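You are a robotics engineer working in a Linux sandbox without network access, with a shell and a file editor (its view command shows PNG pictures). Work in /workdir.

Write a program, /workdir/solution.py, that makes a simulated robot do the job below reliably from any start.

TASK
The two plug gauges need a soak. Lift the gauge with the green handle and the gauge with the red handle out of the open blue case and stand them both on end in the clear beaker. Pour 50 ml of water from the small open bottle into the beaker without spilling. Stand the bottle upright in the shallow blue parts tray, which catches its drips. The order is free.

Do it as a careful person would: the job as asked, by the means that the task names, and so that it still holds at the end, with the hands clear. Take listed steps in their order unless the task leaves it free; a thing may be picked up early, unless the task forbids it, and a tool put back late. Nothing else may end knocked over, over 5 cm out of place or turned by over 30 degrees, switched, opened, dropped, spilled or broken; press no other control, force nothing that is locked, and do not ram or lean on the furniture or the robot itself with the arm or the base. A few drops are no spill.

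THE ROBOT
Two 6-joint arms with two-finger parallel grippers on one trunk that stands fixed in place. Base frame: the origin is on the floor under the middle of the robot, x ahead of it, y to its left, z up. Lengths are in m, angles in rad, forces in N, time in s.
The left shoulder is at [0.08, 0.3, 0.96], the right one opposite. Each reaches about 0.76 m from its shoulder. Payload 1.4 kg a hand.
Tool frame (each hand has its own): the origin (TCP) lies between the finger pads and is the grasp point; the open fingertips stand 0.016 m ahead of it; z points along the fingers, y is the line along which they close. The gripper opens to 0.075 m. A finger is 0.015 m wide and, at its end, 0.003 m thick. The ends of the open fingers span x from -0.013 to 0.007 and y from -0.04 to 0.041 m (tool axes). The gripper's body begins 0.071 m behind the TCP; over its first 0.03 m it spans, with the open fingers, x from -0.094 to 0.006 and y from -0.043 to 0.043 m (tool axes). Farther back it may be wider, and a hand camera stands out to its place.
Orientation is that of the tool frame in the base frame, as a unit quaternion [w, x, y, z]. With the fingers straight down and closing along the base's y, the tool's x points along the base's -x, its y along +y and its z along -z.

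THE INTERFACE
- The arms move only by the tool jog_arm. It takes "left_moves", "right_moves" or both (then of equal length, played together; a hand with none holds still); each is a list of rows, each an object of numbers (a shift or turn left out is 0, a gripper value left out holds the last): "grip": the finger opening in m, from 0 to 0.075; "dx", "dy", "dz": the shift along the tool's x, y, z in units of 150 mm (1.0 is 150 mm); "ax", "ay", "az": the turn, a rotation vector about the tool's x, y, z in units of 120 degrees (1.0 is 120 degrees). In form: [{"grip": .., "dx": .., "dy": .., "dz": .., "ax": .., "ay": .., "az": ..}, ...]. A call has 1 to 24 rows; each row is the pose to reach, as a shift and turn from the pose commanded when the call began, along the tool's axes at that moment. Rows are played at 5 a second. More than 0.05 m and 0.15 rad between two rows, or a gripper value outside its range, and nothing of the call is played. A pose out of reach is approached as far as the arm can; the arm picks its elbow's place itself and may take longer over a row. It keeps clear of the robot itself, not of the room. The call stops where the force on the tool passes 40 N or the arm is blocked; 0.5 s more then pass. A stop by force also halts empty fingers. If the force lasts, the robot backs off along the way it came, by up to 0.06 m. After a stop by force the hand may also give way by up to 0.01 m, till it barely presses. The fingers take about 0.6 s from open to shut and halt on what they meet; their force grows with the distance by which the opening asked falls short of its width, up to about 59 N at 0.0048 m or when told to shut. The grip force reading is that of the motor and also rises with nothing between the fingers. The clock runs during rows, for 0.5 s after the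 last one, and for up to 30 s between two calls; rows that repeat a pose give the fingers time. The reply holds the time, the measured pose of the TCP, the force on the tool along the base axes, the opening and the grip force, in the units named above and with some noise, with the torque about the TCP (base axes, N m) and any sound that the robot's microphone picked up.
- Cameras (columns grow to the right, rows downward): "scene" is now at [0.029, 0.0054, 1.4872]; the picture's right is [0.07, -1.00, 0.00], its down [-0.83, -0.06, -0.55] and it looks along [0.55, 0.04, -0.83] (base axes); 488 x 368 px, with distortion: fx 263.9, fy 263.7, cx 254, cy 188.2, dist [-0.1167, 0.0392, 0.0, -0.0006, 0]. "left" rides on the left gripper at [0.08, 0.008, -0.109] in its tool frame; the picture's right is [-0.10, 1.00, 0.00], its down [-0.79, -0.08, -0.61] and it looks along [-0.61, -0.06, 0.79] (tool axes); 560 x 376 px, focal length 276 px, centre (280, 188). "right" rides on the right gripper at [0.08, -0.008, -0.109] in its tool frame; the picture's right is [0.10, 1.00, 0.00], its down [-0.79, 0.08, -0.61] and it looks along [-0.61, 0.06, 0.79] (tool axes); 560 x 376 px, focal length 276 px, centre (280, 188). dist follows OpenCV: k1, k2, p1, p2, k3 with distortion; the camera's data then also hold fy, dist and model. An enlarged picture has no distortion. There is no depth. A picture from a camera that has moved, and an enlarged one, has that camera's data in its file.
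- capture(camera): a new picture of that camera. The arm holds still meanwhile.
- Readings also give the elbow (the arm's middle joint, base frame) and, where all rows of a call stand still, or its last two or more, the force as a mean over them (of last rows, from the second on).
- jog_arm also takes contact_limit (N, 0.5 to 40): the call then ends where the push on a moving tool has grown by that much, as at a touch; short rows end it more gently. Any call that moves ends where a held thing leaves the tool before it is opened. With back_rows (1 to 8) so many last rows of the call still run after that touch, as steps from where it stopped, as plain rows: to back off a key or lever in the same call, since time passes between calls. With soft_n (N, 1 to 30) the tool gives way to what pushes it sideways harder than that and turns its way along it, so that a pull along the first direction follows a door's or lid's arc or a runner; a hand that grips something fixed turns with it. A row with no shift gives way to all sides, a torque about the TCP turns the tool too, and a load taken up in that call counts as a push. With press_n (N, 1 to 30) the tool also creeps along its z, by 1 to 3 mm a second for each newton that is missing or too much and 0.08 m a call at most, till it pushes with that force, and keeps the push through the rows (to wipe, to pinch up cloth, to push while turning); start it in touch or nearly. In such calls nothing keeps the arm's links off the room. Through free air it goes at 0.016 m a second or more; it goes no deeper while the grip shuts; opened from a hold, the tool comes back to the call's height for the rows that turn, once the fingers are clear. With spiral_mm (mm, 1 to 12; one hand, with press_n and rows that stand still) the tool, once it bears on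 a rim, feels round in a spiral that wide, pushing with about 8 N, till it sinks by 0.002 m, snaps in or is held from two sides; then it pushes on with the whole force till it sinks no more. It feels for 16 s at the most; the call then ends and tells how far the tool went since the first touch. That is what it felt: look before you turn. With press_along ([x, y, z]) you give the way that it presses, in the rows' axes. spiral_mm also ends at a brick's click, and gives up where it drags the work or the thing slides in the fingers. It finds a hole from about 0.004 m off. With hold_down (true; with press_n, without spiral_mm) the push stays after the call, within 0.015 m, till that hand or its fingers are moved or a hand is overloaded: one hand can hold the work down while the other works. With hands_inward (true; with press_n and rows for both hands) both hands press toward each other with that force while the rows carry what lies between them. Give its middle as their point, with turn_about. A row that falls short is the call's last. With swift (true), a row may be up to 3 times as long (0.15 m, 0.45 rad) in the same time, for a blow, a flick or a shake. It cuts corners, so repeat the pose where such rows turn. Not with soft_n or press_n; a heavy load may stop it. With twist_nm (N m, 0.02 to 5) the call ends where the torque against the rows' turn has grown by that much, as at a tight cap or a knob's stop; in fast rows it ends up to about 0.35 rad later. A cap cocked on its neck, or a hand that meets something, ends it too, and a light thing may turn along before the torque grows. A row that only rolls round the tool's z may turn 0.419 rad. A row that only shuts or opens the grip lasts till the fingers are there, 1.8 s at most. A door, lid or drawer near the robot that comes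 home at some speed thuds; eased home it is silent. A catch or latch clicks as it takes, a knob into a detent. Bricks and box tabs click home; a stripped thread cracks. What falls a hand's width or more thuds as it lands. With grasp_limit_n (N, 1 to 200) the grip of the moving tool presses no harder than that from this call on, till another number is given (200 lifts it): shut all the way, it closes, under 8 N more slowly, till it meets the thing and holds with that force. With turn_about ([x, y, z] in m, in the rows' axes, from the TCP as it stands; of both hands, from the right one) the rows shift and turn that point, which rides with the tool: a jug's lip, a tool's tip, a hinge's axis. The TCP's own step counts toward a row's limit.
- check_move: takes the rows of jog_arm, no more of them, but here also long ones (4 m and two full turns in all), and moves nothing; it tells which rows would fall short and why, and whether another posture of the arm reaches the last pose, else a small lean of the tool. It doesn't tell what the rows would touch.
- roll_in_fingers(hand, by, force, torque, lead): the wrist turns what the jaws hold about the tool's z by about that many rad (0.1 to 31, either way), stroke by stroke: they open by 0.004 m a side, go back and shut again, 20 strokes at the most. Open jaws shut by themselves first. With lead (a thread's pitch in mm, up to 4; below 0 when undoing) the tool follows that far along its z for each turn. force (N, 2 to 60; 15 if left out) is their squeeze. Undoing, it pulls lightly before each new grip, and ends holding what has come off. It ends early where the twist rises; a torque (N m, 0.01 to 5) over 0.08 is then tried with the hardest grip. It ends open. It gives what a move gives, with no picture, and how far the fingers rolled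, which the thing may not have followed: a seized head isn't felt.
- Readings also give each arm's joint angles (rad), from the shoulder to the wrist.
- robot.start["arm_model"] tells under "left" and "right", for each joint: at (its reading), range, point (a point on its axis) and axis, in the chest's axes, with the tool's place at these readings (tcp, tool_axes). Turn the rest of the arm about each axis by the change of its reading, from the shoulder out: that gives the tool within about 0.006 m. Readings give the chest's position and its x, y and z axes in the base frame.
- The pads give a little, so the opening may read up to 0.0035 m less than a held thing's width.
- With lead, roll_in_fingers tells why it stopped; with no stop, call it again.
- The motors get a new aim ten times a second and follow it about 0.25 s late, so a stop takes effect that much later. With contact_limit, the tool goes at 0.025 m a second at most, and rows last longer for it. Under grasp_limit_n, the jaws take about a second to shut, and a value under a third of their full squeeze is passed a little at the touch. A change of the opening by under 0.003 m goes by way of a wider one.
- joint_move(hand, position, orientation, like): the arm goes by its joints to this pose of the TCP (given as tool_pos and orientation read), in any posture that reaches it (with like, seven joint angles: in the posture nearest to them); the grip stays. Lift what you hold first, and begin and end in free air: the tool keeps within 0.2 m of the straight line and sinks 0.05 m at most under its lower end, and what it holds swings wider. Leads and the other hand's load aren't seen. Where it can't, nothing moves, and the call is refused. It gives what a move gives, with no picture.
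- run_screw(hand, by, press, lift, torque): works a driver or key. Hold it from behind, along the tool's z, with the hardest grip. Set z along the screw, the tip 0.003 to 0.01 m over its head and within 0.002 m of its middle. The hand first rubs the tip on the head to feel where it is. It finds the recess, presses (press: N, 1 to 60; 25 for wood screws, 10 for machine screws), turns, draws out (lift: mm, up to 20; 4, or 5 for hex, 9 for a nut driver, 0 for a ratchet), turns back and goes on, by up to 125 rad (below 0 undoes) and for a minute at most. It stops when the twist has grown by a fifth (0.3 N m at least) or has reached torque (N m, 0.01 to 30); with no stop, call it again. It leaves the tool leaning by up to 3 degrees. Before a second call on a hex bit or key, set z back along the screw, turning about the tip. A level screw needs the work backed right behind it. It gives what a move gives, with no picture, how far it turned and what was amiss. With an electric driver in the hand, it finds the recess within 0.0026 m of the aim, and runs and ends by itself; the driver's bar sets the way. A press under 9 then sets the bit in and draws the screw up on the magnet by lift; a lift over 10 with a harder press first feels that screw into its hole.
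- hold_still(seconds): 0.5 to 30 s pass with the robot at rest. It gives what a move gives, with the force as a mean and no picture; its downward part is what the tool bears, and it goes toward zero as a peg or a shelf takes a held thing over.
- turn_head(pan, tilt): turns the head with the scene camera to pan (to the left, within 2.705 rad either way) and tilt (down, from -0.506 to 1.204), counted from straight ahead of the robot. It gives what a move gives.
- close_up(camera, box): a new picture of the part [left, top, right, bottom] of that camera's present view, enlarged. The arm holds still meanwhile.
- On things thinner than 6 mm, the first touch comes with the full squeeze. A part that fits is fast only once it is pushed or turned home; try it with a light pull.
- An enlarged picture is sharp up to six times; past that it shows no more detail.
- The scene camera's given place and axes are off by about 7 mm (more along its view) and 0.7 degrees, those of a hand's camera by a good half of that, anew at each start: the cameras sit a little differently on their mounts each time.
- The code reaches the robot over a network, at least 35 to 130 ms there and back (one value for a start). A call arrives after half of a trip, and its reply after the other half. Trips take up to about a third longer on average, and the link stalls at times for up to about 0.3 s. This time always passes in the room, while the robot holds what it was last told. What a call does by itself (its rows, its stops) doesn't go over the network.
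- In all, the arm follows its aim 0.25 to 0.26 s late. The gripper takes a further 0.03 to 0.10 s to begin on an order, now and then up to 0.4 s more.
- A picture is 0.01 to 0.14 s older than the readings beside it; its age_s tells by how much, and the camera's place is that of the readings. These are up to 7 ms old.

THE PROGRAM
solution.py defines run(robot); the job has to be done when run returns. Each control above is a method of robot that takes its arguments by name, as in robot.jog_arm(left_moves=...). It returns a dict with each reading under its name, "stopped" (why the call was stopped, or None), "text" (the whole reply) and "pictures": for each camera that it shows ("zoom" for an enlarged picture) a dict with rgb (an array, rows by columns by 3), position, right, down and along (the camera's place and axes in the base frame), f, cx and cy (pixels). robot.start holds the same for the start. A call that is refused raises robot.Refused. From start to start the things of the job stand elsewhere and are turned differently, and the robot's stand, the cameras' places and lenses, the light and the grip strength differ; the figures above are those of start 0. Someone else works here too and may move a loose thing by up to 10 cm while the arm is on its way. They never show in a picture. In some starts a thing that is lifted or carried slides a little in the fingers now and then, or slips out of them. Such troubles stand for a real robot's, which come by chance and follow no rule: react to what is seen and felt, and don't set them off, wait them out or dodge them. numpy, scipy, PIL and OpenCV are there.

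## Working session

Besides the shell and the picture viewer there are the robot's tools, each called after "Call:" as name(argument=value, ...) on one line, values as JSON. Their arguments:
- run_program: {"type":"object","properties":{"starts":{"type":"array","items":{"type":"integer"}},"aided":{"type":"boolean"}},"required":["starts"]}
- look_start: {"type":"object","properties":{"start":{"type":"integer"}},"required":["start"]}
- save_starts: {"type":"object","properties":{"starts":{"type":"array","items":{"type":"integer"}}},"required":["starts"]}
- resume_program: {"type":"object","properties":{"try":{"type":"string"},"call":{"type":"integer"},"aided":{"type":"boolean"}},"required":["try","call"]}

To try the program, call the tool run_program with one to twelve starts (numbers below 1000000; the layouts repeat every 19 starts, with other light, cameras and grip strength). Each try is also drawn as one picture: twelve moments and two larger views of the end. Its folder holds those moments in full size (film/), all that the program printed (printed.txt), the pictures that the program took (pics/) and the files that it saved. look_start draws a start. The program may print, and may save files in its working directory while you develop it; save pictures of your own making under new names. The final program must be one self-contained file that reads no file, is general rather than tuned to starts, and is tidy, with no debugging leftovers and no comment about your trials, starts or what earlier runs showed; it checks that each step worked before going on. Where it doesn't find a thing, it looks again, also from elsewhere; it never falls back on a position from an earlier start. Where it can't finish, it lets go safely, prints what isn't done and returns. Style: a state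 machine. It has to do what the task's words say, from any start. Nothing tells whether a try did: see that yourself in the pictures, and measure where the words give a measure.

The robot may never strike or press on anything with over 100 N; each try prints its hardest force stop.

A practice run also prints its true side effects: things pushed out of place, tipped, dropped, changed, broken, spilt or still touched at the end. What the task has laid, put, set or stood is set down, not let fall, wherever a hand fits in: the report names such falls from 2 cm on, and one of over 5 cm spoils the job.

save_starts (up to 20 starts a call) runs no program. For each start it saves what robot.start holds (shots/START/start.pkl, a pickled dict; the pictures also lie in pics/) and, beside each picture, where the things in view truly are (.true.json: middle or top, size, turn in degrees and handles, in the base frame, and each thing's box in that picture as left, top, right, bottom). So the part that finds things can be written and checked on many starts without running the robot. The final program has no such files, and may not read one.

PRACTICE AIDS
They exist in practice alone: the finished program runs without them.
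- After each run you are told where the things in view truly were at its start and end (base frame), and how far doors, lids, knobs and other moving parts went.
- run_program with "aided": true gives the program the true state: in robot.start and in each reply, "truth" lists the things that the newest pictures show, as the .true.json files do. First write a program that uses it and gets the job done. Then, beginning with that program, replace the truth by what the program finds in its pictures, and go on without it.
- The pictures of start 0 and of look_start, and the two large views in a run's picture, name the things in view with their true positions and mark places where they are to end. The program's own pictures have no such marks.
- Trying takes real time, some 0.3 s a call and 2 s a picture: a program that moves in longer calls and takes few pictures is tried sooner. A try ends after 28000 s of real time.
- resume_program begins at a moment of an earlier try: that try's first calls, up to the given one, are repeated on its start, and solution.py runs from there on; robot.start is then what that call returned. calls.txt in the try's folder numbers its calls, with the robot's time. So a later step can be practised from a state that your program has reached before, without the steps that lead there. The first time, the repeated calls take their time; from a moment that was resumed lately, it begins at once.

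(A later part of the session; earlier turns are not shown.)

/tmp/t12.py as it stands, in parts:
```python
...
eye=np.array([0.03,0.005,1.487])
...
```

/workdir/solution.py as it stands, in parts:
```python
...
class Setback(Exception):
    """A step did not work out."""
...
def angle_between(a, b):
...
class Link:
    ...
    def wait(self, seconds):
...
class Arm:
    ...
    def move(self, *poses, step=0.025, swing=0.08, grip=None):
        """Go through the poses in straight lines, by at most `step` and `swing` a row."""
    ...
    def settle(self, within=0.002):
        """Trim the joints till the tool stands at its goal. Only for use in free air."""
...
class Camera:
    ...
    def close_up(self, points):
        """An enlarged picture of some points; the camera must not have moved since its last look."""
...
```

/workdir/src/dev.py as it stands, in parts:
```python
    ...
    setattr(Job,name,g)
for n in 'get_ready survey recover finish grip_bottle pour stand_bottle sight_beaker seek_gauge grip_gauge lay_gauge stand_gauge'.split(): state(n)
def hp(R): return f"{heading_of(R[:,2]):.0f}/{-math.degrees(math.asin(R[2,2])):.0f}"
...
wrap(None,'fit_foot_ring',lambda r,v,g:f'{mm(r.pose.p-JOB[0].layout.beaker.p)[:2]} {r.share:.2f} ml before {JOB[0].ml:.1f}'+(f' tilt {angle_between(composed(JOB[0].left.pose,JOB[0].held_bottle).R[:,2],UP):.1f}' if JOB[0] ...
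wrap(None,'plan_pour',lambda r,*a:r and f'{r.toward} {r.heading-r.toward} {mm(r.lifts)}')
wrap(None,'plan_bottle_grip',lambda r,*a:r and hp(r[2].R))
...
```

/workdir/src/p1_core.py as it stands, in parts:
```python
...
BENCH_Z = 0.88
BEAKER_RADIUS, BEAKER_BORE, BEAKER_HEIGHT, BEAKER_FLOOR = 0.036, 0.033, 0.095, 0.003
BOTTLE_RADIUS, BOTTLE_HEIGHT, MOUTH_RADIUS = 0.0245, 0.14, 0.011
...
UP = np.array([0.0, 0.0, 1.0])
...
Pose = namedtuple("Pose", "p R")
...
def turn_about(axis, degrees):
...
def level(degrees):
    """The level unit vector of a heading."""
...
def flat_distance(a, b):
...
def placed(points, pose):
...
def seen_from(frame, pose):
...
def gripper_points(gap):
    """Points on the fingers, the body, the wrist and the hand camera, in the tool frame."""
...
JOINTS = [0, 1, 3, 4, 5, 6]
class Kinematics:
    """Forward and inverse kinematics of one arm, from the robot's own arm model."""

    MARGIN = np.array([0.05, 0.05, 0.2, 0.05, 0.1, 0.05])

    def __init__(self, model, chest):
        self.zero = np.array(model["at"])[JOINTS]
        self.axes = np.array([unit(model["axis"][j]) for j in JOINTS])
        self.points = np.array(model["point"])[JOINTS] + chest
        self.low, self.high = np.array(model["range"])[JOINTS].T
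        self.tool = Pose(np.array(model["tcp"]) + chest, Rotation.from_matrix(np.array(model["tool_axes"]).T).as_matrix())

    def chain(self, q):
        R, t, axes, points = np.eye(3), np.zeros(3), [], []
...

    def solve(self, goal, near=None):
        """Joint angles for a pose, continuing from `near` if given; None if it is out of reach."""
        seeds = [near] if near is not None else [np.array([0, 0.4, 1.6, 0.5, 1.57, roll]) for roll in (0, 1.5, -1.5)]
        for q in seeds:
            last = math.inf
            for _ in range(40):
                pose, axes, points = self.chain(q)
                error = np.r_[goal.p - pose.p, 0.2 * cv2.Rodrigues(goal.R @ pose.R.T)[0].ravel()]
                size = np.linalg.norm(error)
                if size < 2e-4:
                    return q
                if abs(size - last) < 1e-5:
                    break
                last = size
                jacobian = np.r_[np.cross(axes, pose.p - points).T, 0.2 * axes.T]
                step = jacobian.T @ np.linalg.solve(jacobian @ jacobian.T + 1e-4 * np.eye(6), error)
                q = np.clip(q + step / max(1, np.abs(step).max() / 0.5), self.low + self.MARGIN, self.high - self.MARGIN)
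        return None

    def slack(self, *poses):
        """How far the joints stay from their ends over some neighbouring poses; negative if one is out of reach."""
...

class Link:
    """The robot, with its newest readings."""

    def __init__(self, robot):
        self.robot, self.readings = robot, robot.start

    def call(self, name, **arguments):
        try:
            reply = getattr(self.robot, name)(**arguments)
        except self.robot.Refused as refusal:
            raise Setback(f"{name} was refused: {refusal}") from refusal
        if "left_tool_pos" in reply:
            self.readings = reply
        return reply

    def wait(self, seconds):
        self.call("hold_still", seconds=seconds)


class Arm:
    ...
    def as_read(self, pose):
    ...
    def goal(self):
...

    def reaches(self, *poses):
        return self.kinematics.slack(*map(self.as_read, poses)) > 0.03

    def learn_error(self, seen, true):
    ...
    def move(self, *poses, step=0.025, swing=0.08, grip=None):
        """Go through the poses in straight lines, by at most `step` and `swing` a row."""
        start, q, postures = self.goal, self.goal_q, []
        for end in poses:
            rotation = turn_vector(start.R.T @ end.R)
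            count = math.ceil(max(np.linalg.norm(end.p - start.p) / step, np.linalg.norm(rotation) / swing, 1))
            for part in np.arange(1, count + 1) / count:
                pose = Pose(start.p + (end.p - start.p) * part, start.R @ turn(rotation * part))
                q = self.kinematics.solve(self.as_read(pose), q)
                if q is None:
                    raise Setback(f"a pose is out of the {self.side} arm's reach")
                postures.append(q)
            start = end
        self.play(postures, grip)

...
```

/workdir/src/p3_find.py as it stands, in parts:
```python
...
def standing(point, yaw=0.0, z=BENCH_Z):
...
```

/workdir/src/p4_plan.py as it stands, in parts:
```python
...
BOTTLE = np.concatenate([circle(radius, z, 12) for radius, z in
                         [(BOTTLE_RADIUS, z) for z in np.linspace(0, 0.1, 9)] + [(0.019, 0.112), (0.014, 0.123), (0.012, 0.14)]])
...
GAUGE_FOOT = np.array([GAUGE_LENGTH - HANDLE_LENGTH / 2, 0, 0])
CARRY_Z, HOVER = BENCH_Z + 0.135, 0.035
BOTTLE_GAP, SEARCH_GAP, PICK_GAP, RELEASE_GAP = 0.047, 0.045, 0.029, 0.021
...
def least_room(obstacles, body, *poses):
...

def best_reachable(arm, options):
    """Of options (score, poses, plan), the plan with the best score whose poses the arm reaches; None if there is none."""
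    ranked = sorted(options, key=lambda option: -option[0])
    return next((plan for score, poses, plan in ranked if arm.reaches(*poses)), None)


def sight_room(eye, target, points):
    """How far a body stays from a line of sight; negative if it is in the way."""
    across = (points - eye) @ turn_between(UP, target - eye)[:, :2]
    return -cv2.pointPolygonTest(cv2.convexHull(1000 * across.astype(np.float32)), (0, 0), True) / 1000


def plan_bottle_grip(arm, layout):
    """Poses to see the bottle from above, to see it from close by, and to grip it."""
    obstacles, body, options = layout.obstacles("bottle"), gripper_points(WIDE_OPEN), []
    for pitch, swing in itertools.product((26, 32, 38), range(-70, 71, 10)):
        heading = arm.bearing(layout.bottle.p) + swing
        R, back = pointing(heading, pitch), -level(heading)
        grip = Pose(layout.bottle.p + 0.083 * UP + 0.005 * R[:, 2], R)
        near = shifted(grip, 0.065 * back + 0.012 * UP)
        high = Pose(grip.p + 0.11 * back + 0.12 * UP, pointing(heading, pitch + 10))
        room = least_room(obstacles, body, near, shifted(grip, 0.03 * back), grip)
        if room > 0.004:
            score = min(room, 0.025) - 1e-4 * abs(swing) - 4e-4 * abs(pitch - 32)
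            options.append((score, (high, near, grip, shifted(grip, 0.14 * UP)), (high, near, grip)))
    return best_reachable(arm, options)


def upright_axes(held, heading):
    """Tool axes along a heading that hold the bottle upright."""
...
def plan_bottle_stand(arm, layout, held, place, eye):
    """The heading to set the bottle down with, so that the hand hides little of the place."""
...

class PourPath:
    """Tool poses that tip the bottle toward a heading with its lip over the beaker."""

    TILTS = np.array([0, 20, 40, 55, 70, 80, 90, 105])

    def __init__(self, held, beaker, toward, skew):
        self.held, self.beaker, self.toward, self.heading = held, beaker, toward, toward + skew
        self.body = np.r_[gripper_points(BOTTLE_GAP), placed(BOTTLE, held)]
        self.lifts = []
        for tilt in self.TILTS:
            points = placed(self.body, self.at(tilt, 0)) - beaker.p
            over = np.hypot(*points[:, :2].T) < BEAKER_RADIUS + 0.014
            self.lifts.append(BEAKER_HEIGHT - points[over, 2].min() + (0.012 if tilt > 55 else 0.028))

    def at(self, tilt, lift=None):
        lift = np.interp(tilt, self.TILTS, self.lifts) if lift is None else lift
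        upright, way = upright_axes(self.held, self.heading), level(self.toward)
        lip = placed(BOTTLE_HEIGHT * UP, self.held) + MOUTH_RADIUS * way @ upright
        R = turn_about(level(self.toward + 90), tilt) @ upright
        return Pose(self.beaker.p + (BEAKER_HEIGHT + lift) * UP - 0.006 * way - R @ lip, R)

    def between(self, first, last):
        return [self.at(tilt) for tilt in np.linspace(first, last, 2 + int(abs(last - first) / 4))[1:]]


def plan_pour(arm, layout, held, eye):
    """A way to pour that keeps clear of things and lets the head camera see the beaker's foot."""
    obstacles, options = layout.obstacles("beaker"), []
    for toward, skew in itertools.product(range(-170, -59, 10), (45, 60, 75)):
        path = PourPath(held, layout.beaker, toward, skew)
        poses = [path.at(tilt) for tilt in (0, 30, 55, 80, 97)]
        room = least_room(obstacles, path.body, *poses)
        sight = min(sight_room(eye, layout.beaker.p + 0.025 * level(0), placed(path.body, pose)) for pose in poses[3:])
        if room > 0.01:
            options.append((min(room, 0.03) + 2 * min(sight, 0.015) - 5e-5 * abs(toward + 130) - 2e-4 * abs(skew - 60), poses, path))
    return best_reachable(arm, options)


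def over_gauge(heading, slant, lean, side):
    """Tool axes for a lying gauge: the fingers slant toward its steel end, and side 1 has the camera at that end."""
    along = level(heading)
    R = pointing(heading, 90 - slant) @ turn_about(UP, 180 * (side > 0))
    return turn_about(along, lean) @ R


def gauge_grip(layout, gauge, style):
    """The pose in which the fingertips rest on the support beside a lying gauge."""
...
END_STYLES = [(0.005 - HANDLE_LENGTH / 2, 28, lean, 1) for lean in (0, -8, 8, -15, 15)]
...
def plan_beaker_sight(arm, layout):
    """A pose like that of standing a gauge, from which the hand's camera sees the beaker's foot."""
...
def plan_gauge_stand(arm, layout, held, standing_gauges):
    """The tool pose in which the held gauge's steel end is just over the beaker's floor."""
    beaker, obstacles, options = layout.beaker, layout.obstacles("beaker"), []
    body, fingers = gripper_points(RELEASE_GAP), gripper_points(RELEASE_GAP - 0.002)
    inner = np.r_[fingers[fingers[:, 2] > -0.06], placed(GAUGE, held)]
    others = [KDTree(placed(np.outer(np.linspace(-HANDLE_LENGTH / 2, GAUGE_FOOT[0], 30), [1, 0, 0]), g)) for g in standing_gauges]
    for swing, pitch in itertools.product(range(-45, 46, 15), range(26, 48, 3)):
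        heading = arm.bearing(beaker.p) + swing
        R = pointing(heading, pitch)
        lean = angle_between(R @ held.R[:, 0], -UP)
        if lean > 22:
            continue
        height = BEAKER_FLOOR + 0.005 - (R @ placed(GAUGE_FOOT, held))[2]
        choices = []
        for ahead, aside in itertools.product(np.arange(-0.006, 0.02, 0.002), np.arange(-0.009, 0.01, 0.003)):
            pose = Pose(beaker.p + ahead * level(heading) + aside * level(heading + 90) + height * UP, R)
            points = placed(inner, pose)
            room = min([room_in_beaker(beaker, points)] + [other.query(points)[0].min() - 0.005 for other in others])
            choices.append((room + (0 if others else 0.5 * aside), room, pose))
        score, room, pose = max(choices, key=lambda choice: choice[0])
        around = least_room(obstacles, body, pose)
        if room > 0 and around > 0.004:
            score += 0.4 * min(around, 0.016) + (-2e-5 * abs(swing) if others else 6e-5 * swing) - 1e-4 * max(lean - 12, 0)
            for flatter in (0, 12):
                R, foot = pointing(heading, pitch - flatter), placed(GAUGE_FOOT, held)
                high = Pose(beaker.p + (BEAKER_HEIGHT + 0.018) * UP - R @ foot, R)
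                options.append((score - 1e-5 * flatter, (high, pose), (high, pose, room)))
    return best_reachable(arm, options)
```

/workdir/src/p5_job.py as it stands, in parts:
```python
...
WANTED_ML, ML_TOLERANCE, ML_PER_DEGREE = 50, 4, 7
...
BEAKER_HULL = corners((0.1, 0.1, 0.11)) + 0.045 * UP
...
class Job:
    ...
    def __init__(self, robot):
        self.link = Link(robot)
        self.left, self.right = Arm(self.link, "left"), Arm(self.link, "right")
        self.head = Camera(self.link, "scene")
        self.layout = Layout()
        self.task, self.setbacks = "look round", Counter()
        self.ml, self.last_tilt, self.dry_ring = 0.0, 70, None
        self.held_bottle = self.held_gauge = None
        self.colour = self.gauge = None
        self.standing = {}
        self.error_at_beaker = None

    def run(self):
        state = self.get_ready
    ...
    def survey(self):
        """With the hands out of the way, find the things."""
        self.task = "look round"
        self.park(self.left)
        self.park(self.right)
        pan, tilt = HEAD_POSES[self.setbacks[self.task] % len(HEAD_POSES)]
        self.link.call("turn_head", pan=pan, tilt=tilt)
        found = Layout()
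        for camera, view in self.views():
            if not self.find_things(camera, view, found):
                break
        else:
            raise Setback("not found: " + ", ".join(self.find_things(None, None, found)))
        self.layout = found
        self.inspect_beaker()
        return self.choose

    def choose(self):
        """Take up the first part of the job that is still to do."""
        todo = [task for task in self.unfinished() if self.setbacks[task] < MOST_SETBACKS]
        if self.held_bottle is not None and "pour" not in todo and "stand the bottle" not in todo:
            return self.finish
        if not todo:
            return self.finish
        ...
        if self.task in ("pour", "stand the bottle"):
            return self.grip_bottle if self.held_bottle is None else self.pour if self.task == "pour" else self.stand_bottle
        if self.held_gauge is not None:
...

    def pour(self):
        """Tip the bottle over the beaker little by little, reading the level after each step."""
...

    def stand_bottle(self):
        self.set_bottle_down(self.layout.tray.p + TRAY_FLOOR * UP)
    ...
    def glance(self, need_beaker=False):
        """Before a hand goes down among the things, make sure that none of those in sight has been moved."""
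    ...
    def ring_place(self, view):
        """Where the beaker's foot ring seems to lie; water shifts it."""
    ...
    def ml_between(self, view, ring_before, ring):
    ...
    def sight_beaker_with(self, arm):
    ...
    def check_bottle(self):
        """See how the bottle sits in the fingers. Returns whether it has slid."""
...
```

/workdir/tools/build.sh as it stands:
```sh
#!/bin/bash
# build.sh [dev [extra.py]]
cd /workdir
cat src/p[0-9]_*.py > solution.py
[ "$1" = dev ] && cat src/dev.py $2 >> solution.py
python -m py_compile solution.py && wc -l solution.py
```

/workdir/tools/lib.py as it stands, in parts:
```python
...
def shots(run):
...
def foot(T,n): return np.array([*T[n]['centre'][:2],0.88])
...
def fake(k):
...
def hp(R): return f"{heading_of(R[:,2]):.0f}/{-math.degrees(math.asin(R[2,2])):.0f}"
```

View /workdir/runs/008_start0/film.png

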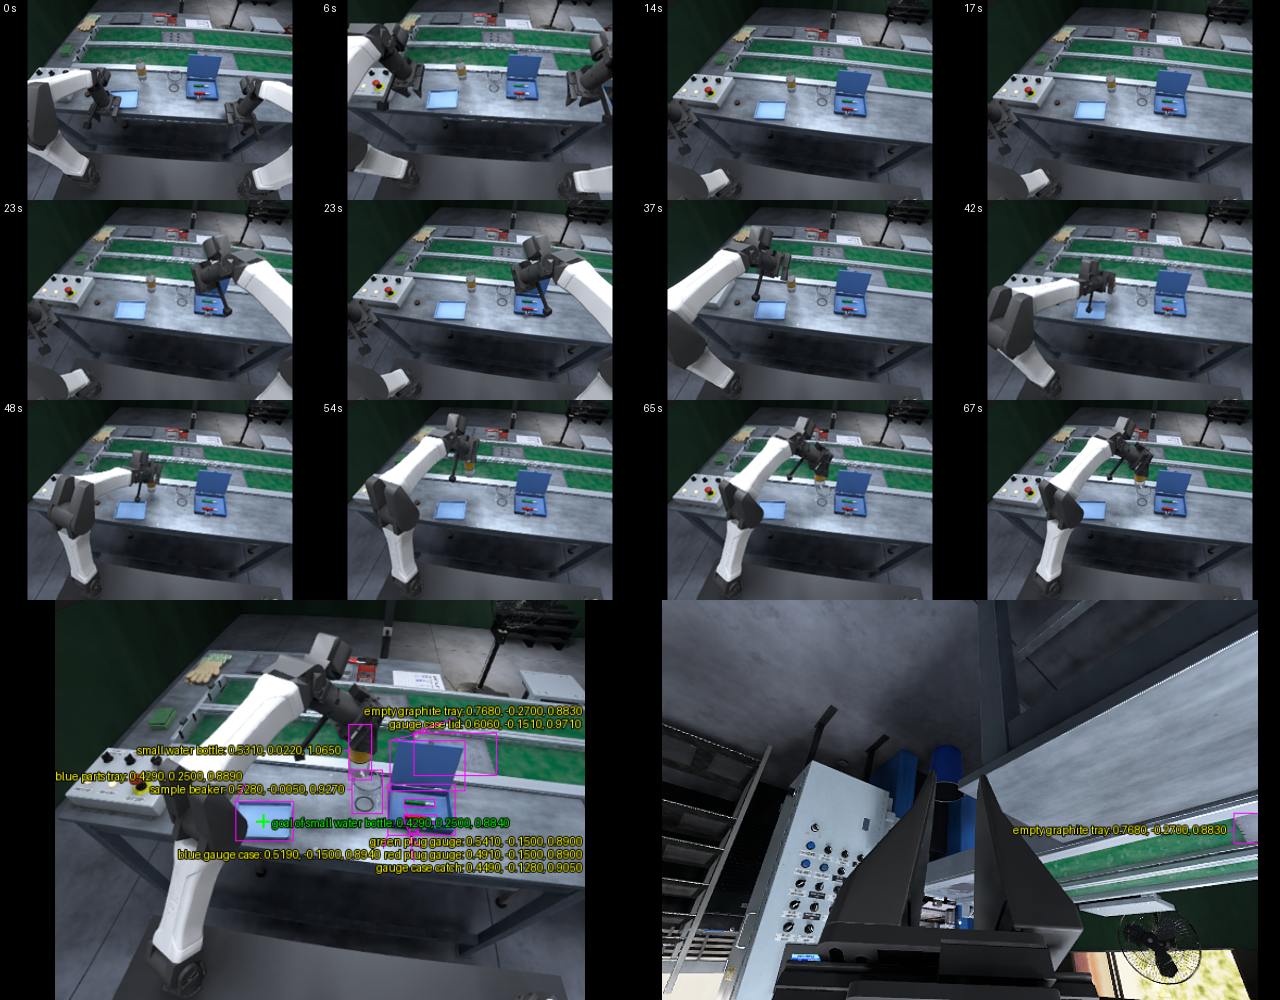

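```bash
cd /workdir; cat > /tmp/t20.py <<'E'
exec(open('/workdir/tools/lib.py').read())
S=shots('008_start0')
for i,s in enumerate(S): print(i,s['tag'],s['cam'],s['zoom'],np.array(s['read']['left_joint angles']))
s,T,L,R,lay=fake(0)
sh=S[23]
hb=Pose(*sh['hb']); print(hb)
lay.beaker=Pose(*sh['lay']['beaker'])
path=PourPath(hb,lay.beaker,-110,45)
print(L.kinematics.low,L.kinematics.high)
q=np.array(sh['read']['left_joint angles'])[JOINTS]
for t in range(0,100,4):
    p=path.at(t); q2=L.kinematics.solve(p,q); print(t,p.p,q2, L.kinematics.solve(p))
    if q2 is not None:q=q2
print(s['arm_model']['left'])
E
python3 /tmp/t20.py
```

```text
0 get_ready left False [-0.002 -0.037  0.     1.525  1.393  1.567  0.   ]
1 get_ready right False [-0.002 -0.037  0.     1.525  1.393  1.567  0.   ]
2 survey scene False [-0.915 -0.389  0.     1.958  1.133  1.56  -0.009]
3 survey scene True [-0.915 -0.389  0.     1.958  1.133  1.56  -0.009]
4 survey scene True [-0.915 -0.389  0.     1.958  1.133  1.56  -0.009]
5 survey scene False [-0.915 -0.389  0.     1.958  1.133  1.56  -0.009]
6 survey scene True [-0.915 -0.389  0.     1.958  1.133  1.56  -0.009]
7 sight_beaker scene False [-0.915 -0.389  0.     1.958  1.133  1.56  -0.009]
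8 sight_beaker scene True [-0.915 -0.389  0.     1.958  1.133  1.56  -0.009]
9 sight_beaker scene True [-0.915 -0.389  0.     1.958  1.133  1.56  -0.009]
10 sight_beaker right False [-0.915 -0.391  0.     1.96   1.133  1.56  -0.009]
11 sight_beaker right True [-0.915 -0.391  0.     1.96   1.133  1.56  -0.009]
12 grip_bottle scene False [0.237 0.065 0.    1.545 0.689 1.571 0.007]
13 grip_bottle scene True [0.237 0.065 0.    1.545 0.689 1.571 0.007]
14 grip_bottle scene True [0.237 0.065 0.    1.545 0.689 1.571 0.007]
15 grip_bottle left False [0.237 0.065 0.    1.545 0.689 1.571 0.007]
16 grip_bottle left False [ 0.236  0.154  0.     1.998 -0.024  1.569  0.002]
17 grip_bottle left False [0.253 0.14  0.    1.967 0.023 1.597 0.009]
18 grip_bottle left False [0.246 0.398 0.    1.681 0.049 1.588 0.005]
19 grip_bottle left False [0.248 0.375 0.    1.555 0.227 1.588 0.003]
20 grip_bottle left False [0.244 0.457 0.    1.054 0.656 1.573 0.012]
21 pour left False [ 0.424  0.672  0.     0.726  0.913  1.007 -0.447]
22 pour scene False [ 0.424  0.672  0.     0.726  0.913  1.007 -0.447]
23 pour scene True [ 0.424  0.672  0.     0.726  0.913  1.007 -0.447]
Pose(p=array([ 0.0729, -0.0006,  0.0442]), R=array([[-0.589 ,  0.1127, -0.8002],
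       [ 0.1779,  0.984 ,  0.0076],
       [ 0.7883, -0.1379, -0.5997]]))
[-2.5831 -1.5359  0.0349 -1.5359  0.0349 -2.0595] [3.0194 2.0595 3.0543 1.5359 3.1067 2.0595]
0 [0.5375 0.0027 1.0879] [ 0.4364  0.7675  0.5288  1.0464  1.0342 -0.4712] [ 0.4364  0.7677  0.5283  1.0467  1.0342 -0.4712]
4 [0.5388 0.0063 1.0876] [ 0.4484  0.8786  0.2871  1.2055  1.092  -0.5175] [ 0.4484  0.8773  0.2899  1.2041  1.092  -0.5175]
8 [0.5401 0.0099 1.0875] None None
12 [0.5414 0.0134 1.0878] None None
16 [0.5426 0.0168 1.0883] None None
20 [0.5438 0.0202 1.089 ] None None
24 [0.545  0.0234 1.0772] None None
28 [0.5461 0.0265 1.0655] None None
32 [0.5472 0.0295 1.0541] None None
36 [0.5482 0.0323 1.043 ] [ 0.5642  0.9621  0.2349  1.3293  1.5916 -0.7878] [ 0.5642  0.9213  0.3179  1.2858  1.5916 -0.7879]
40 [0.5492 0.0349 1.032 ] None [ 0.5799  0.8468  0.516   1.1766  1.6565 -0.814 ]
44 [0.5501 0.0374 1.0316] None [ 0.5956  0.8675  0.4869  1.1985  1.7214 -0.8393]
48 [0.5509 0.0397 1.0314] [ 0.6111  0.8939  0.4484  1.2245  1.7864 -0.8636] [ 0.6111  0.8874  0.4616  1.2169  1.7864 -0.8639]
52 [0.5517 0.0417 1.0314] [ 0.6265  0.9096  0.4335  1.2357  1.8514 -0.8878] [ 0.6265  0.9059  0.4411  1.2314  1.8514 -0.888 ]
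56 [0.5524 0.0436 1.0302] [ 0.6416  0.917   0.4427  1.2317  1.9162 -0.9114] [ 0.6416  0.9124  0.4522  1.2262  1.9162 -0.9117]
60 [0.5529 0.0452 1.0248] [ 0.6564  0.8973  0.5239  1.1825  1.981  -0.9348] [ 0.6564  0.8914  0.5358  1.1753  1.9809 -0.9354]
64 [0.5535 0.0466 1.0196] [ 0.6707  0.8852  0.592   1.1377  2.0454 -0.9586] [ 0.6707  0.8828  0.5968  1.1347  2.0454 -0.9589]
68 [0.5539 0.0478 1.0145] [ 0.6846  0.8801  0.6482  1.0975  2.1096 -0.9825] [ 0.6846  0.8789  0.6506  1.0959  2.1096 -0.9827]
72 [0.5542 0.0487 1.0121] [ 0.698   0.8851  0.6763  1.0746  2.1735 -1.0069] [ 0.698   0.8843  0.6779  1.0735  2.1735 -1.0071]
76 [0.5545 0.0494 1.0124] [ 0.7107  0.8963  0.6841  1.0649  2.2371 -1.0321] [ 0.7107  0.8956  0.6855  1.0639  2.2371 -1.0322]
80 [0.5546 0.0499 1.0128] [ 0.7229  0.9069  0.6949  1.0517  2.3002 -1.0583] [ 0.7229  0.9062  0.6963  1.0508  2.3002 -1.0585]
84 [0.5547 0.05   1.0184] [ 0.7343  0.9256  0.6713  1.0633  2.3629 -1.0861] [ 0.7343  0.925   0.6726  1.0624  2.3629 -1.0863]
88 [0.5547 0.05   1.0241] [ 0.745   0.9426  0.6526  1.0697  2.4252 -1.1158] [ 0.745   0.9417  0.6544  1.0684  2.4252 -1.1161]
92 [0.5545 0.0496 1.0305] [ 0.755   0.9583  0.6353  1.0735  2.4869 -1.1483] [ 0.755   0.9572  0.6375  1.0719  2.4869 -1.1487]
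96 [0.5543 0.0491 1.0375] [ 0.7642  0.9717  0.6212  1.0727  2.548  -1.1844] [ 0.7641  0.9706  0.6234  1.0711  2.548  -1.1849]
{'at': [0.00489, 0.13631, 0.0, 2.06193, 0.93602, 1.57673, -0.00559], 'range': [[-2.58309, 3.01942], [-1.53589, 2.05949], [0.0, 0.0], [0.03491, 3.05433], [-1.53589, 1.53589], [0.03491, 3.10669], [-2.05949, 2.05949]], 'point': [[0.06, 0.3, -0.0409], [0.08, 0.2999, 0.0], [0.08, 0.2999, 0.0], [0.1159, 0.2997, 0.2616], [0.3494, 0.2986, 0.1663], [0.3895, 0.2984, 0.0926], [0.3502, 0.2988, 0.057]], 'axis': [[0.0, 0.0, -1.0], [0.0048, 1.0, 0.0], [0.0, 0.0, 0.0], [0.0048, 1.0, 0.0], [0.0048, 1.0, 0.0], [1.0, -0.0048, 0.0074], [-0.0074, -0.0059, 1.0]], 'slides': [False, False, False, False, False, False, False], 'tcp': [0.3072, 0.3, -0.0743], 'tool_axes': [[-0.9999, 0.0105, -0.0073], [0.0104, 0.9999, 0.006], [0.0074, 0.0059, -1.0]]}
```

```bash
cd /workdir; python3 - <<'E'
import re
p='src/p1_core.py'; s=open(p).read()
a=s.index('    def solve(self, goal, near=None):'); b=s.index('class Link:')
s=s[:a]+'''    def descend(self, goal, q):
        """From a posture toward a pose. Returns how far the pose is still missed, and the posture."""
        low, high, best = self.low + self.MARGIN, self.high - self.MARGIN, (math.inf, q)
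        for _ in range(40):
            pose, axes, points = self.chain(q)
            error = np.r_[goal.p - pose.p, 0.2 * cv2.Rodrigues(goal.R @ pose.R.T)[0].ravel()]
            miss, last = np.linalg.norm(error), best[0]
            best = (miss, q) if miss < last else best
            if miss < self.EXACT or abs(miss - last) < 1e-5:
                break
            jacobian = np.r_[np.cross(axes, pose.p - points).T, 0.2 * axes.T]
            for _ in range(2):
                step = jacobian.T @ np.linalg.solve(jacobian @ jacobian.T + (1e-5 + 0.02 * miss) * np.eye(6), error)
                jacobian[:, ((q <= low) & (step < 0)) | ((q >= high) & (step > 0))] = 0
            q = np.clip(q + step / max(1, np.abs(step).max() / 0.5), low, high)
        return best

    def solve(self, goal, near=None, within=EXACT):
        """Joint angles for a pose, continuing from `near` if given; None if it is out of reach."""
        seeds = [near] if near is not None else [np.array([0, 0.4, 1.6, 0.5, 1.57, roll]) for roll in (0, 1.5, -1.5)]
        return next((q for miss, q in (self.descend(goal, seed) for seed in seeds) if miss < within), None)

    def ease(self, *poses):
        """How far the joints stay from their ends over some neighbouring poses: 1 is ample, below 0 is out of reach."""
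        q, least = None, 1.0
        for pose in poses:
            q = self.solve(pose, q)
            if q is None:
                return -1.0
            least = min(least, (np.minimum(q - self.low, self.high - q) / self.MARGIN - 1).min() / 2)
        return least


'''+s[b:]
s=s.replace('''    MARGIN = np.array([0.05, 0.05, 0.2, 0.05, 0.1, 0.05])
''','''    MARGIN = np.array([0.05, 0.05, 0.2, 0.05, 0.1, 0.05])
    EXACT = 2e-4
''')
s=s.replace('''    def reaches(self, *poses):
        return self.kinematics.slack(*map(self.as_read, poses)) > 0.03
''','''    def ease(self, *poses):
        return self.kinematics.ease(*map(self.as_read, poses))
''')
s=s.replace("q = self.kinematics.solve(self.as_read(pose), q)\n                if q is None:","q = self.kinematics.solve(self.as_read(pose), q, within=0.01)\n                if q is None:")
open(p,'w').write(s)

p='src/p4_plan.py'; s=open(p).read()
a=s.index('def best_reachable'); b=s.index('def sight_room')
s=s[:a]+'''def best_reachable(arm, options, worth=0.01):
    """The best plan of options (score, poses, plan), where ample reach is `worth` so much; None if none is in reach."""
    best, best_score = None, -math.inf
    for score, poses, plan in sorted(options, key=lambda option: -option[0]):
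        if score <= best_score:
            break
        ease = arm.ease(*poses)
        if ease > 0.05 and score - worth * (1 - ease) > best_score:
            best, best_score = plan, score - worth * (1 - ease)
    return best


'''+s[b:]
s=s.replace("itertools.product((26, 32, 38), range(-70, 71, 10))","itertools.product((20, 24, 28, 33, 38), range(-70, 71, 10))")
s=s.replace("score = min(room, 0.025) - 1e-4 * abs(swing) - 4e-4 * abs(pitch - 32)","score = min(room, 0.022) - 1e-4 * abs(swing) - 6e-4 * pitch")
s=s.replace("CARRY_Z, HOVER = BENCH_Z + 0.135, 0.035","CARRY_Z, HOVER = BENCH_Z + 0.125, 0.035")
a=s.index('class PourPath'); b=s.index('def over_gauge')
s=s[:a]+'''class PourPath:
    """Tool poses that tip the bottle toward a heading while its lip comes over the beaker."""

    TILTS = np.array([0, 20, 40, 55, 70, 80, 90, 105])
    BACKS = np.array([0.09, 0.066, 0.04, 0.02, 0.006, 0.006, 0.006, 0.006])

    def __init__(self, held, beaker, toward, skew):
        self.held, self.beaker, self.toward, self.skew = held, beaker, toward, skew
        self.body = np.r_[gripper_points(BOTTLE_GAP), placed(BOTTLE, held)]
        self.lifts = []
        for tilt in self.TILTS:
            points = placed(self.body, self.at(tilt, 0)) - beaker.p
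            over = np.hypot(*points[:, :2].T) < BEAKER_RADIUS + (0.014 if tilt > 55 else 0.028)
            clear = BEAKER_HEIGHT - points[over, 2].min(initial=1) + (0.012 if tilt > 55 else 0.025)
            self.lifts.append(max(clear, (CARRY_Z - BENCH_Z + BOTTLE_HEIGHT - BEAKER_HEIGHT) * (1 - tilt / 90)))

    def at(self, tilt, lift=None):
        lift = np.interp(tilt, self.TILTS, self.lifts) if lift is None else lift
        upright, way = upright_axes(self.held, self.toward + self.skew), level(self.toward)
        lip = placed(BOTTLE_HEIGHT * UP, self.held) + MOUTH_RADIUS * way @ upright
        R = turn_about(level(self.toward + 90), tilt) @ upright
        return Pose(self.beaker.p + (BEAKER_HEIGHT + lift) * UP - np.interp(tilt, self.TILTS, self.BACKS) * way - R @ lip, R)

    def between(self, first, last):
        return [self.at(tilt) for tilt in np.linspace(first, last, 2 + int(abs(last - first) / 4))[1:]]


def plan_pour(arm, layout, held, eye):
    """A way to pour that keeps clear of things and lets the head camera see the beaker's foot."""
    obstacles, options = layout.obstacles("beaker"), []
    for toward, skew in itertools.product(range(-170, -59, 10), (45, 60, 75)):
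        path = PourPath(held, layout.beaker, toward, skew)
        poses = [path.at(tilt) for tilt in (0, 20, 40, 55, 80, 97)]
        room = least_room(obstacles, path.body, *poses)
        sight = min(sight_room(eye, layout.beaker.p + 0.025 * level(0), placed(path.body, pose)) for pose in poses[-2:])
        if room > 0.01:
            score = min(room, 0.03) + 2 * min(sight, 0.015) - 0.3 * np.interp(90, path.TILTS, path.lifts)
            options.append((score - 5e-5 * abs(toward + 130) - 2e-4 * abs(skew - 60), poses, path))
    return best_reachable(arm, options, 0.025)


'''+s[b:]
s=s.replace('''(high, pose, room)))
    return best_reachable(arm, options)''','''(high, pose, room)))
    return best_reachable(arm, options, 0.002)''')
open(p,'w').write(s)
E
cat /tmp/t12.py
```

```text
exec(open('/workdir/tools/lib.py').read())
eye=np.array([0.03,0.005,1.487])
for k in range(19):
    s,T,L,A,lay=fake(k); t0=time.time(); o=f'{k:2d} '
    g=plan_bottle_grip(L,lay); held=seen_from(g[2],lay.bottle); o+=f"grip {hp(g[2].R)} r{least_room(lay.obstacles('bottle'),gripper_points(.075),*g[1:])*1000:.0f}"
    B=lay.bottle; lay.bottle=None; t1=time.time()
    p=plan_pour(L,lay,held,eye); t2=time.time()
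    o+=' pour '+('None' if p is None else f"{p.toward} {p.heading-p.toward} s{min(sight_room(eye,lay.beaker.p+[.025,0,0],placed(p.body,p.at(t))) for t in (80,97))*1000:.0f} lift{np.round(np.array(p.lifts[3:])*1000).astype(int)}")
    h=plan_bottle_stand(L,lay,held,lay.tray.p+.004*UP,eye); o+=f' stand {h and round(h)}'; lay.bottle=standing(lay.tray.p)
    p=plan_beaker_sight(A,lay); o+=' sight '+('None' if p is None else f"{hp(p.R)} {flat_distance(p.p,lay.beaker.p):.2f}")
    t3=time.time(); place=next(plan_turning_places(A,lay,View(s['pictures']['scene'])),None); o+=f''
    for c in('red','green'):
        G=Pose(np.array(T[c+' plug gauge']['centre'])+[0,.012,0],turn_about(UP,-90))
        st=best_reachable(A,grip_options(lay,G,MIDDLE_STYLES)); o+=f' {st}'+('E' if best_reachable(A,grip_options(lay,G,END_STYLES)) else '')
    G=standing((.44,-.28),100,.887); held=seen_from(gauge_grip(lay,G,END_STYLES[0]),G); t4=time.time()
    r=plan_gauge_stand(A,lay,held,[]); o+=' ins '+('None' if r is None else f"{hp(r[1].R)} r{r[2]*1000:.1f}")
    print(o,f'| {t1-t0:.1f} {t2-t1:.1f} {t4-t3:.1f} {time.time()-t4:.1f}')
```

```bash
cd /workdir; cat > /tmp/t12.py <<'E'
exec(open('/workdir/tools/lib.py').read())
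eye=np.array([0.03,0.005,1.487])
for k in range(19):
    s,T,L,A,lay=fake(k); t0=time.time(); o=f'{k:2d} '
    g=plan_bottle_grip(L,lay); o+=f"grip {hp(g[2].R)} r{least_room(lay.obstacles('bottle'),gripper_points(.075),*g[1:])*1000:.0f} e{L.ease(*g):.1f}"
    gg=Pose(g[2].p,g[2].R@turn_about([0,1,0],4)); held=seen_from(gg,lay.bottle)
    B=lay.bottle; lay.bottle=None; t1=time.time()
    p=plan_pour(L,lay,held,eye); t2=time.time()
    o+=' pour '+('None' if p is None else f"{p.toward} {p.skew} e{L.ease(*p.between(0,97)):.1f} s{min(sight_room(eye,lay.beaker.p+[.025,0,0],placed(p.body,p.at(t))) for t in (80,97))*1000:.0f} lift{np.round(np.array(p.lifts)*1000).astype(int)}")
    h=plan_bottle_stand(L,lay,held,lay.tray.p+.004*UP,eye); o+=f' stand {h and round(h)}'; lay.bottle=standing(lay.tray.p)
    p=plan_beaker_sight(A,lay); o+=' sight '+('None' if p is None else f"{hp(p.R)} {flat_distance(p.p,lay.beaker.p):.2f}")
    G=standing((.44,-.28),100,.887); held=seen_from(gauge_grip(lay,G,END_STYLES[0]),G); t4=time.time()
    r=plan_gauge_stand(A,lay,held,[]); o+=' ins '+('None' if r is None else f"{hp(r[1].R)} r{r[2]*1000:.1f} e{A.ease(*r[:2]):.1f}")
    print(o,f'| {t1-t0:.1f} {t2-t1:.1f} {time.time()-t4:.1f}')
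E
python3 /tmp/t12.py
```

```text
 0 grip 16/24 r22 e1.0 pour -110 45 e1.0 s19 lift[170 132  94  80  48  39  32  44] stand -38 sight 32/50 0.09 ins 77/41 r3.8 e1.0 | 0.3 0.8 0.7
 1 grip -62/28 r17 e1.0 pour -90 45 e1.0 s12 lift[170 132  94  81  49  39  37  49] stand -24 sight 43/50 0.09 ins 88/41 r3.8 e1.0 | 0.9 0.7 0.8
 2 grip -56/24 r23 e1.0 pour -100 45 e1.0 s10 lift[170 132  94  80  48  39  32  44] stand -28 sight 37/50 0.09 ins 82/41 r3.8 e1.0 | 0.3 1.0 0.6
 3 grip -31/24 r25 e1.0 pour -160 75 e1.0 s4 lift[170 132  94  79  49  40  43  55] stand -51 sight 45/50 0.09 ins 90/41 r3.8 e1.0 | 0.5 1.2 0.6
 4 grip -57/24 r25 e1.0 pour -100 60 e1.0 s12 lift[170 132  94  81  50  40  39  50] stand -42 sight 31/50 0.09 ins 46/38 r3.6 e0.9 | 0.3 1.1 1.2
 5 grip 12/24 r25 e1.0 pour -140 60 e1.0 s7 lift[170 132  94  81  50  40  39  50] stand -40 sight 46/50 0.09 ins 91/41 r3.8 e1.0 | 0.4 0.8 0.9
 6 grip -29/24 r25 e1.0 pour -100 45 e1.0 s9 lift[170 132  94  80  48  39  32  44] stand -39 sight 36/50 0.09 ins 81/41 r3.8 e1.0 | 0.3 0.7 0.8
 7 grip -33/24 r25 e1.0 pour -100 45 e1.0 s19 lift[170 132  94  80  48  39  32  44] stand -32 sight 36/50 0.09 ins 81/41 r3.8 e1.0 | 0.3 0.7 0.7
 8 grip -13/33 r29 e1.0 pour -100 45 e1.0 s5 lift[170 132  94  81  47  39  44  55] stand -19 sight 44/50 0.09 ins 89/41 r3.8 e1.0 | 0.3 0.7 0.6
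 9 grip -19/24 r25 e1.0 pour -160 75 e1.0 s8 lift[170 132  94  79  49  40  43  55] stand -46 sight 47/50 0.09 ins 92/41 r3.8 e1.0 | 0.3 0.7 0.7
10 grip 8/24 r25 e1.0 pour -100 45 e1.0 s26 lift[170 132  94  80  48  39  32  44] stand -18 sight 38/50 0.09 ins 68/32 r0.6 e1.0 | 0.4 0.8 1.3
11 grip -10/24 r25 e1.0 pour -110 45 e1.0 s20 lift[170 132  94  80  48  39  32  44] stand -35 sight 32/50 0.09 ins 77/41 r3.8 e1.0 | 0.3 0.6 0.6
12 grip -30/24 r25 e1.0 pour -100 45 e1.0 s11 lift[170 132  94  80  48  39  32  44] stand -30 sight 37/50 0.09 ins 82/41 r3.8 e1.0 | 0.3 0.7 0.6
13 grip -3/24 r25 e1.0 pour -80 60 e1.0 s18 lift[170 132  94  81  50  40  39  50] stand -44 sight 37/45 0.11 ins 52/29 r0.4 e1.0 | 0.3 0.7 1.3
14 grip -23/24 r25 e1.0 pour -110 45 e1.0 s16 lift[170 132  94  80  48  39  32  44] stand -58 sight 33/50 0.09 ins 78/41 r3.8 e1.0 | 0.3 0.7 0.6
15 grip -10/24 r25 e1.0 pour -110 45 e1.0 s18 lift[170 132  94  80  48  39  32  44] stand -44 sight 34/50 0.09 ins 79/41 r3.8 e1.0 | 0.3 0.6 0.6
16 grip -2/24 r25 e1.0 pour -110 45 e1.0 s23 lift[170 132  94  80  48  39  32  44] stand -28 sight 31/50 0.09 ins 76/41 r3.8 e1.0 | 0.3 0.6 0.7
17 grip -29/24 r25 e1.0 pour -110 45 e1.0 s21 lift[170 132  94  80  48  39  32  44] stand -41 sight 34/50 0.09 ins 79/38 r3.6 e1.0 | 0.4 0.7 0.7
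18 grip -15/28 r14 e1.0 pour -100 45 e1.0 s27 lift[170 132  94  81  49  39  37  49] stand -23 sight 37/50 0.09 ins 67/41 r3.8 e1.0 | 0.4 0.7 0.8
```

```bash
cd /workdir; python3 - <<'E'
p='src/p5_job.py'; s=open(p).read()
a=s.index('    def pour(self):'); b=s.index('    def stand_bottle(self):')
s=s[:a]+'''    def tip_bottle(self):
        """Bring the bottle's lip over the beaker, tipped nearly as far as where water comes."""
        arm = self.left
        path = plan_pour(arm, self.layout, self.held_bottle, self.head.wide.pose.p)
        if path is None:
            raise Setback("no way to pour is clear")
        arm.move(path.at(0))
        arm.settle(0.004)
        self.glance()
        self.check_bottle()
        self.path = PourPath(self.held_bottle, self.layout.beaker, path.toward, path.skew)
        arm.move(*self.path.between(0, 55), swing=0.07)
        arm.settle()
        if self.ml < 5:
            self.sight_beaker_with(arm)
        self.check_bottle()
        self.path = PourPath(self.held_bottle, self.layout.beaker, path.toward, path.skew)
        arm.move(*self.path.between(55, self.dry_tilt), swing=0.04)
        arm.settle()
        return self.pour

    def pour(self):
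        """Tip the bottle farther little by little, reading the level after each step."""
        arm, hull, tilt = self.left, placed(BEAKER_HULL, self.layout.beaker), self.dry_tilt
        start_ml, start_ring = self.ml, self.ring_place(self.head.close_up(hull))
        while self.ml < WANTED_ML - 1.5:
            if tilt > 100:
                raise Setback("no more water comes")
            tilt += 2 if self.ml < 3 else float(np.clip(0.7 * (WANTED_ML - self.ml) / ML_PER_DEGREE, 0.3, 1.5))
            self.dry_tilt = max(tilt - 8, self.dry_tilt)
            arm.move(self.path.at(tilt))
            for _ in range(6):
                self.link.wait(1.0)
                view = self.head.close_up(hull)
                last, self.ml = self.ml, start_ml + self.ml_between(view, start_ring, self.ring_place(view))
                if self.ml - last < (0.7 if self.ml > 25 else 3) or self.ml > WANTED_ML - 1.5:
                    break
            if self.ml < WANTED_ML - 1.5 and self.check_bottle():
                raise Setback("the bottle slid in the fingers")
        return self.right_bottle

    def right_bottle(self):
        """Tip the bottle back the way it came."""
        path, self.path = self.path, None
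        tilt = angle_between(self.left.goal.R @ path.held.R[:, 2], UP)
        self.left.move(*path.between(tilt, 0), swing=0.07)
        return self.survey

'''+s[b:]
s=s.replace("self.ml, self.last_tilt, self.dry_ring = 0.0, 70, None","self.ml, self.dry_tilt, self.dry_ring, self.path = 0.0, 70, None, None")
s=s.replace("self.error_at_beaker = None\n\n","self.error_at_beaker = self.bare_view = None\n\n")
s=s.replace("self.held_bottle is None else self.pour if","self.held_bottle is None else self.tip_bottle if")
s=s.replace('''        self.task = "look round"
        self.link.wait(0.5)
''','''        self.task = "look round"
        if self.path is not None:
            self.right_bottle()
        self.link.wait(0.5)
''')
open(p,'w').write(s)
p='src/dev.py'; s=open(p).read()
s=s.replace("grip_bottle pour stand_bottle","grip_bottle tip_bottle pour right_bottle stand_bottle").replace("{r.heading-r.toward}","{r.skew}")
open(p,'w').write(s)
E
tools/build.sh dev; python3 -c "import ast;ast.parse(open('solution.py').read())"
```

```text
1589 solution.py
```

Call:
run_program(starts=[0], aided=true)

```text
start 0: the program ran to its end; ended at 192 s after 200 calls; force stops 0; side effects: none; picture: runs/009_start0/film.png
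truly, at the start (base frame, m): green plug gauge middle [0.541, -0.15, 0.89], turned 180.0 degrees; sample beaker middle [0.528, -0.005, 0.927], turned 151.0 degrees; red plug gauge middle [0.491, -0.15, 0.89], turned 180.0 degrees; small water bottle middle [0.583, 0.173, 0.95], turned 91.0 degrees; parts tray top [0.429, 0.25, 0.884], turned 97.0 degrees; blue parts tray middle [0.429, 0.25, 0.889], turned 97.0 degrees; water bottle cap middle [0.45, 0.45, 0.887], turned -180.0 degrees; gauge case catch middle [0.449, -0.128, 0.905], slid to 0.022 (shut 0.0, open 0.022); blue gauge case middle [0.519, -0.15, 0.894], turned -180.0 degrees; gauge case lid middle [0.606, -0.151, 0.971], turned to 105.0 degrees (shut 0.0, open 105.0); belt speed dial middle [0.545, 0.59, 0.946], turned to 0.0 degrees (shut -90.0, open 90.0)
truly, at the end (base frame, m): green plug gauge middle [0.541, -0.15, 0.89], turned 180.0 degrees; sample beaker middle [0.528, -0.005, 0.927], turned 151.0 degrees; red plug gauge middle [0.491, -0.15, 0.89], turned 180.0 degrees; small water bottle middle [0.426, 0.248, 0.954], turned 35.0 degrees; parts tray top [0.431, 0.25, 0.884], turned 97.0 degrees; water bottle cap middle [0.45, 0.45, 0.887], turned -180.0 degrees; blue parts tray middle [0.431, 0.25, 0.889], turned 97.0 degrees; belt speed dial middle [0.545, 0.59, 0.946], turned to 0.0 degrees (shut -90.0, open 90.0); gauge case catch middle [0.449, -0.128, 0.905], slid to 0.022 (shut 0.0, open 0.022)
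truly, parts that move: gauge case catch slides from 0 (shut) to 22 (open) mm: 22 at the start, 22 to 22 on the way, 22 at the end; gauge case lid turns from 0 (shut) to 105 (open) degrees: 105 at the start, 105 to 105 on the way, 105 at the end; belt speed dial turns from -90 (shut) to 90 (open) degrees: 0 at the start, 0 to 0 on the way, 0 at the end; belt emergency stop slides from 0 (shut) to 8 (open) mm: 0 at the start, 0 to 0 on the way, 0 at the end; right lane switch turns from -45 (shut) to 45 (open) degrees: 0 at the start, 0 to 0 on the way, 0 at the end; left lane switch turns from -45 (shut) to 45 (open) degrees: 0 at the start, 0 to 0 on the way, 0 at the end
Setback in 'look round': a pose is out of the left arm's reach
Setback in 'look round': a pose is out of the left arm's reach
Setback in 'look round': a pose is out of the left arm's reach
Setback in 'look round': a pose is out of the left arm's reach
Setback in 'look round': a pose is out of the left arm's reach
51 ml are in the beaker. Not done: stand the red gauge, stand the green gauge
```

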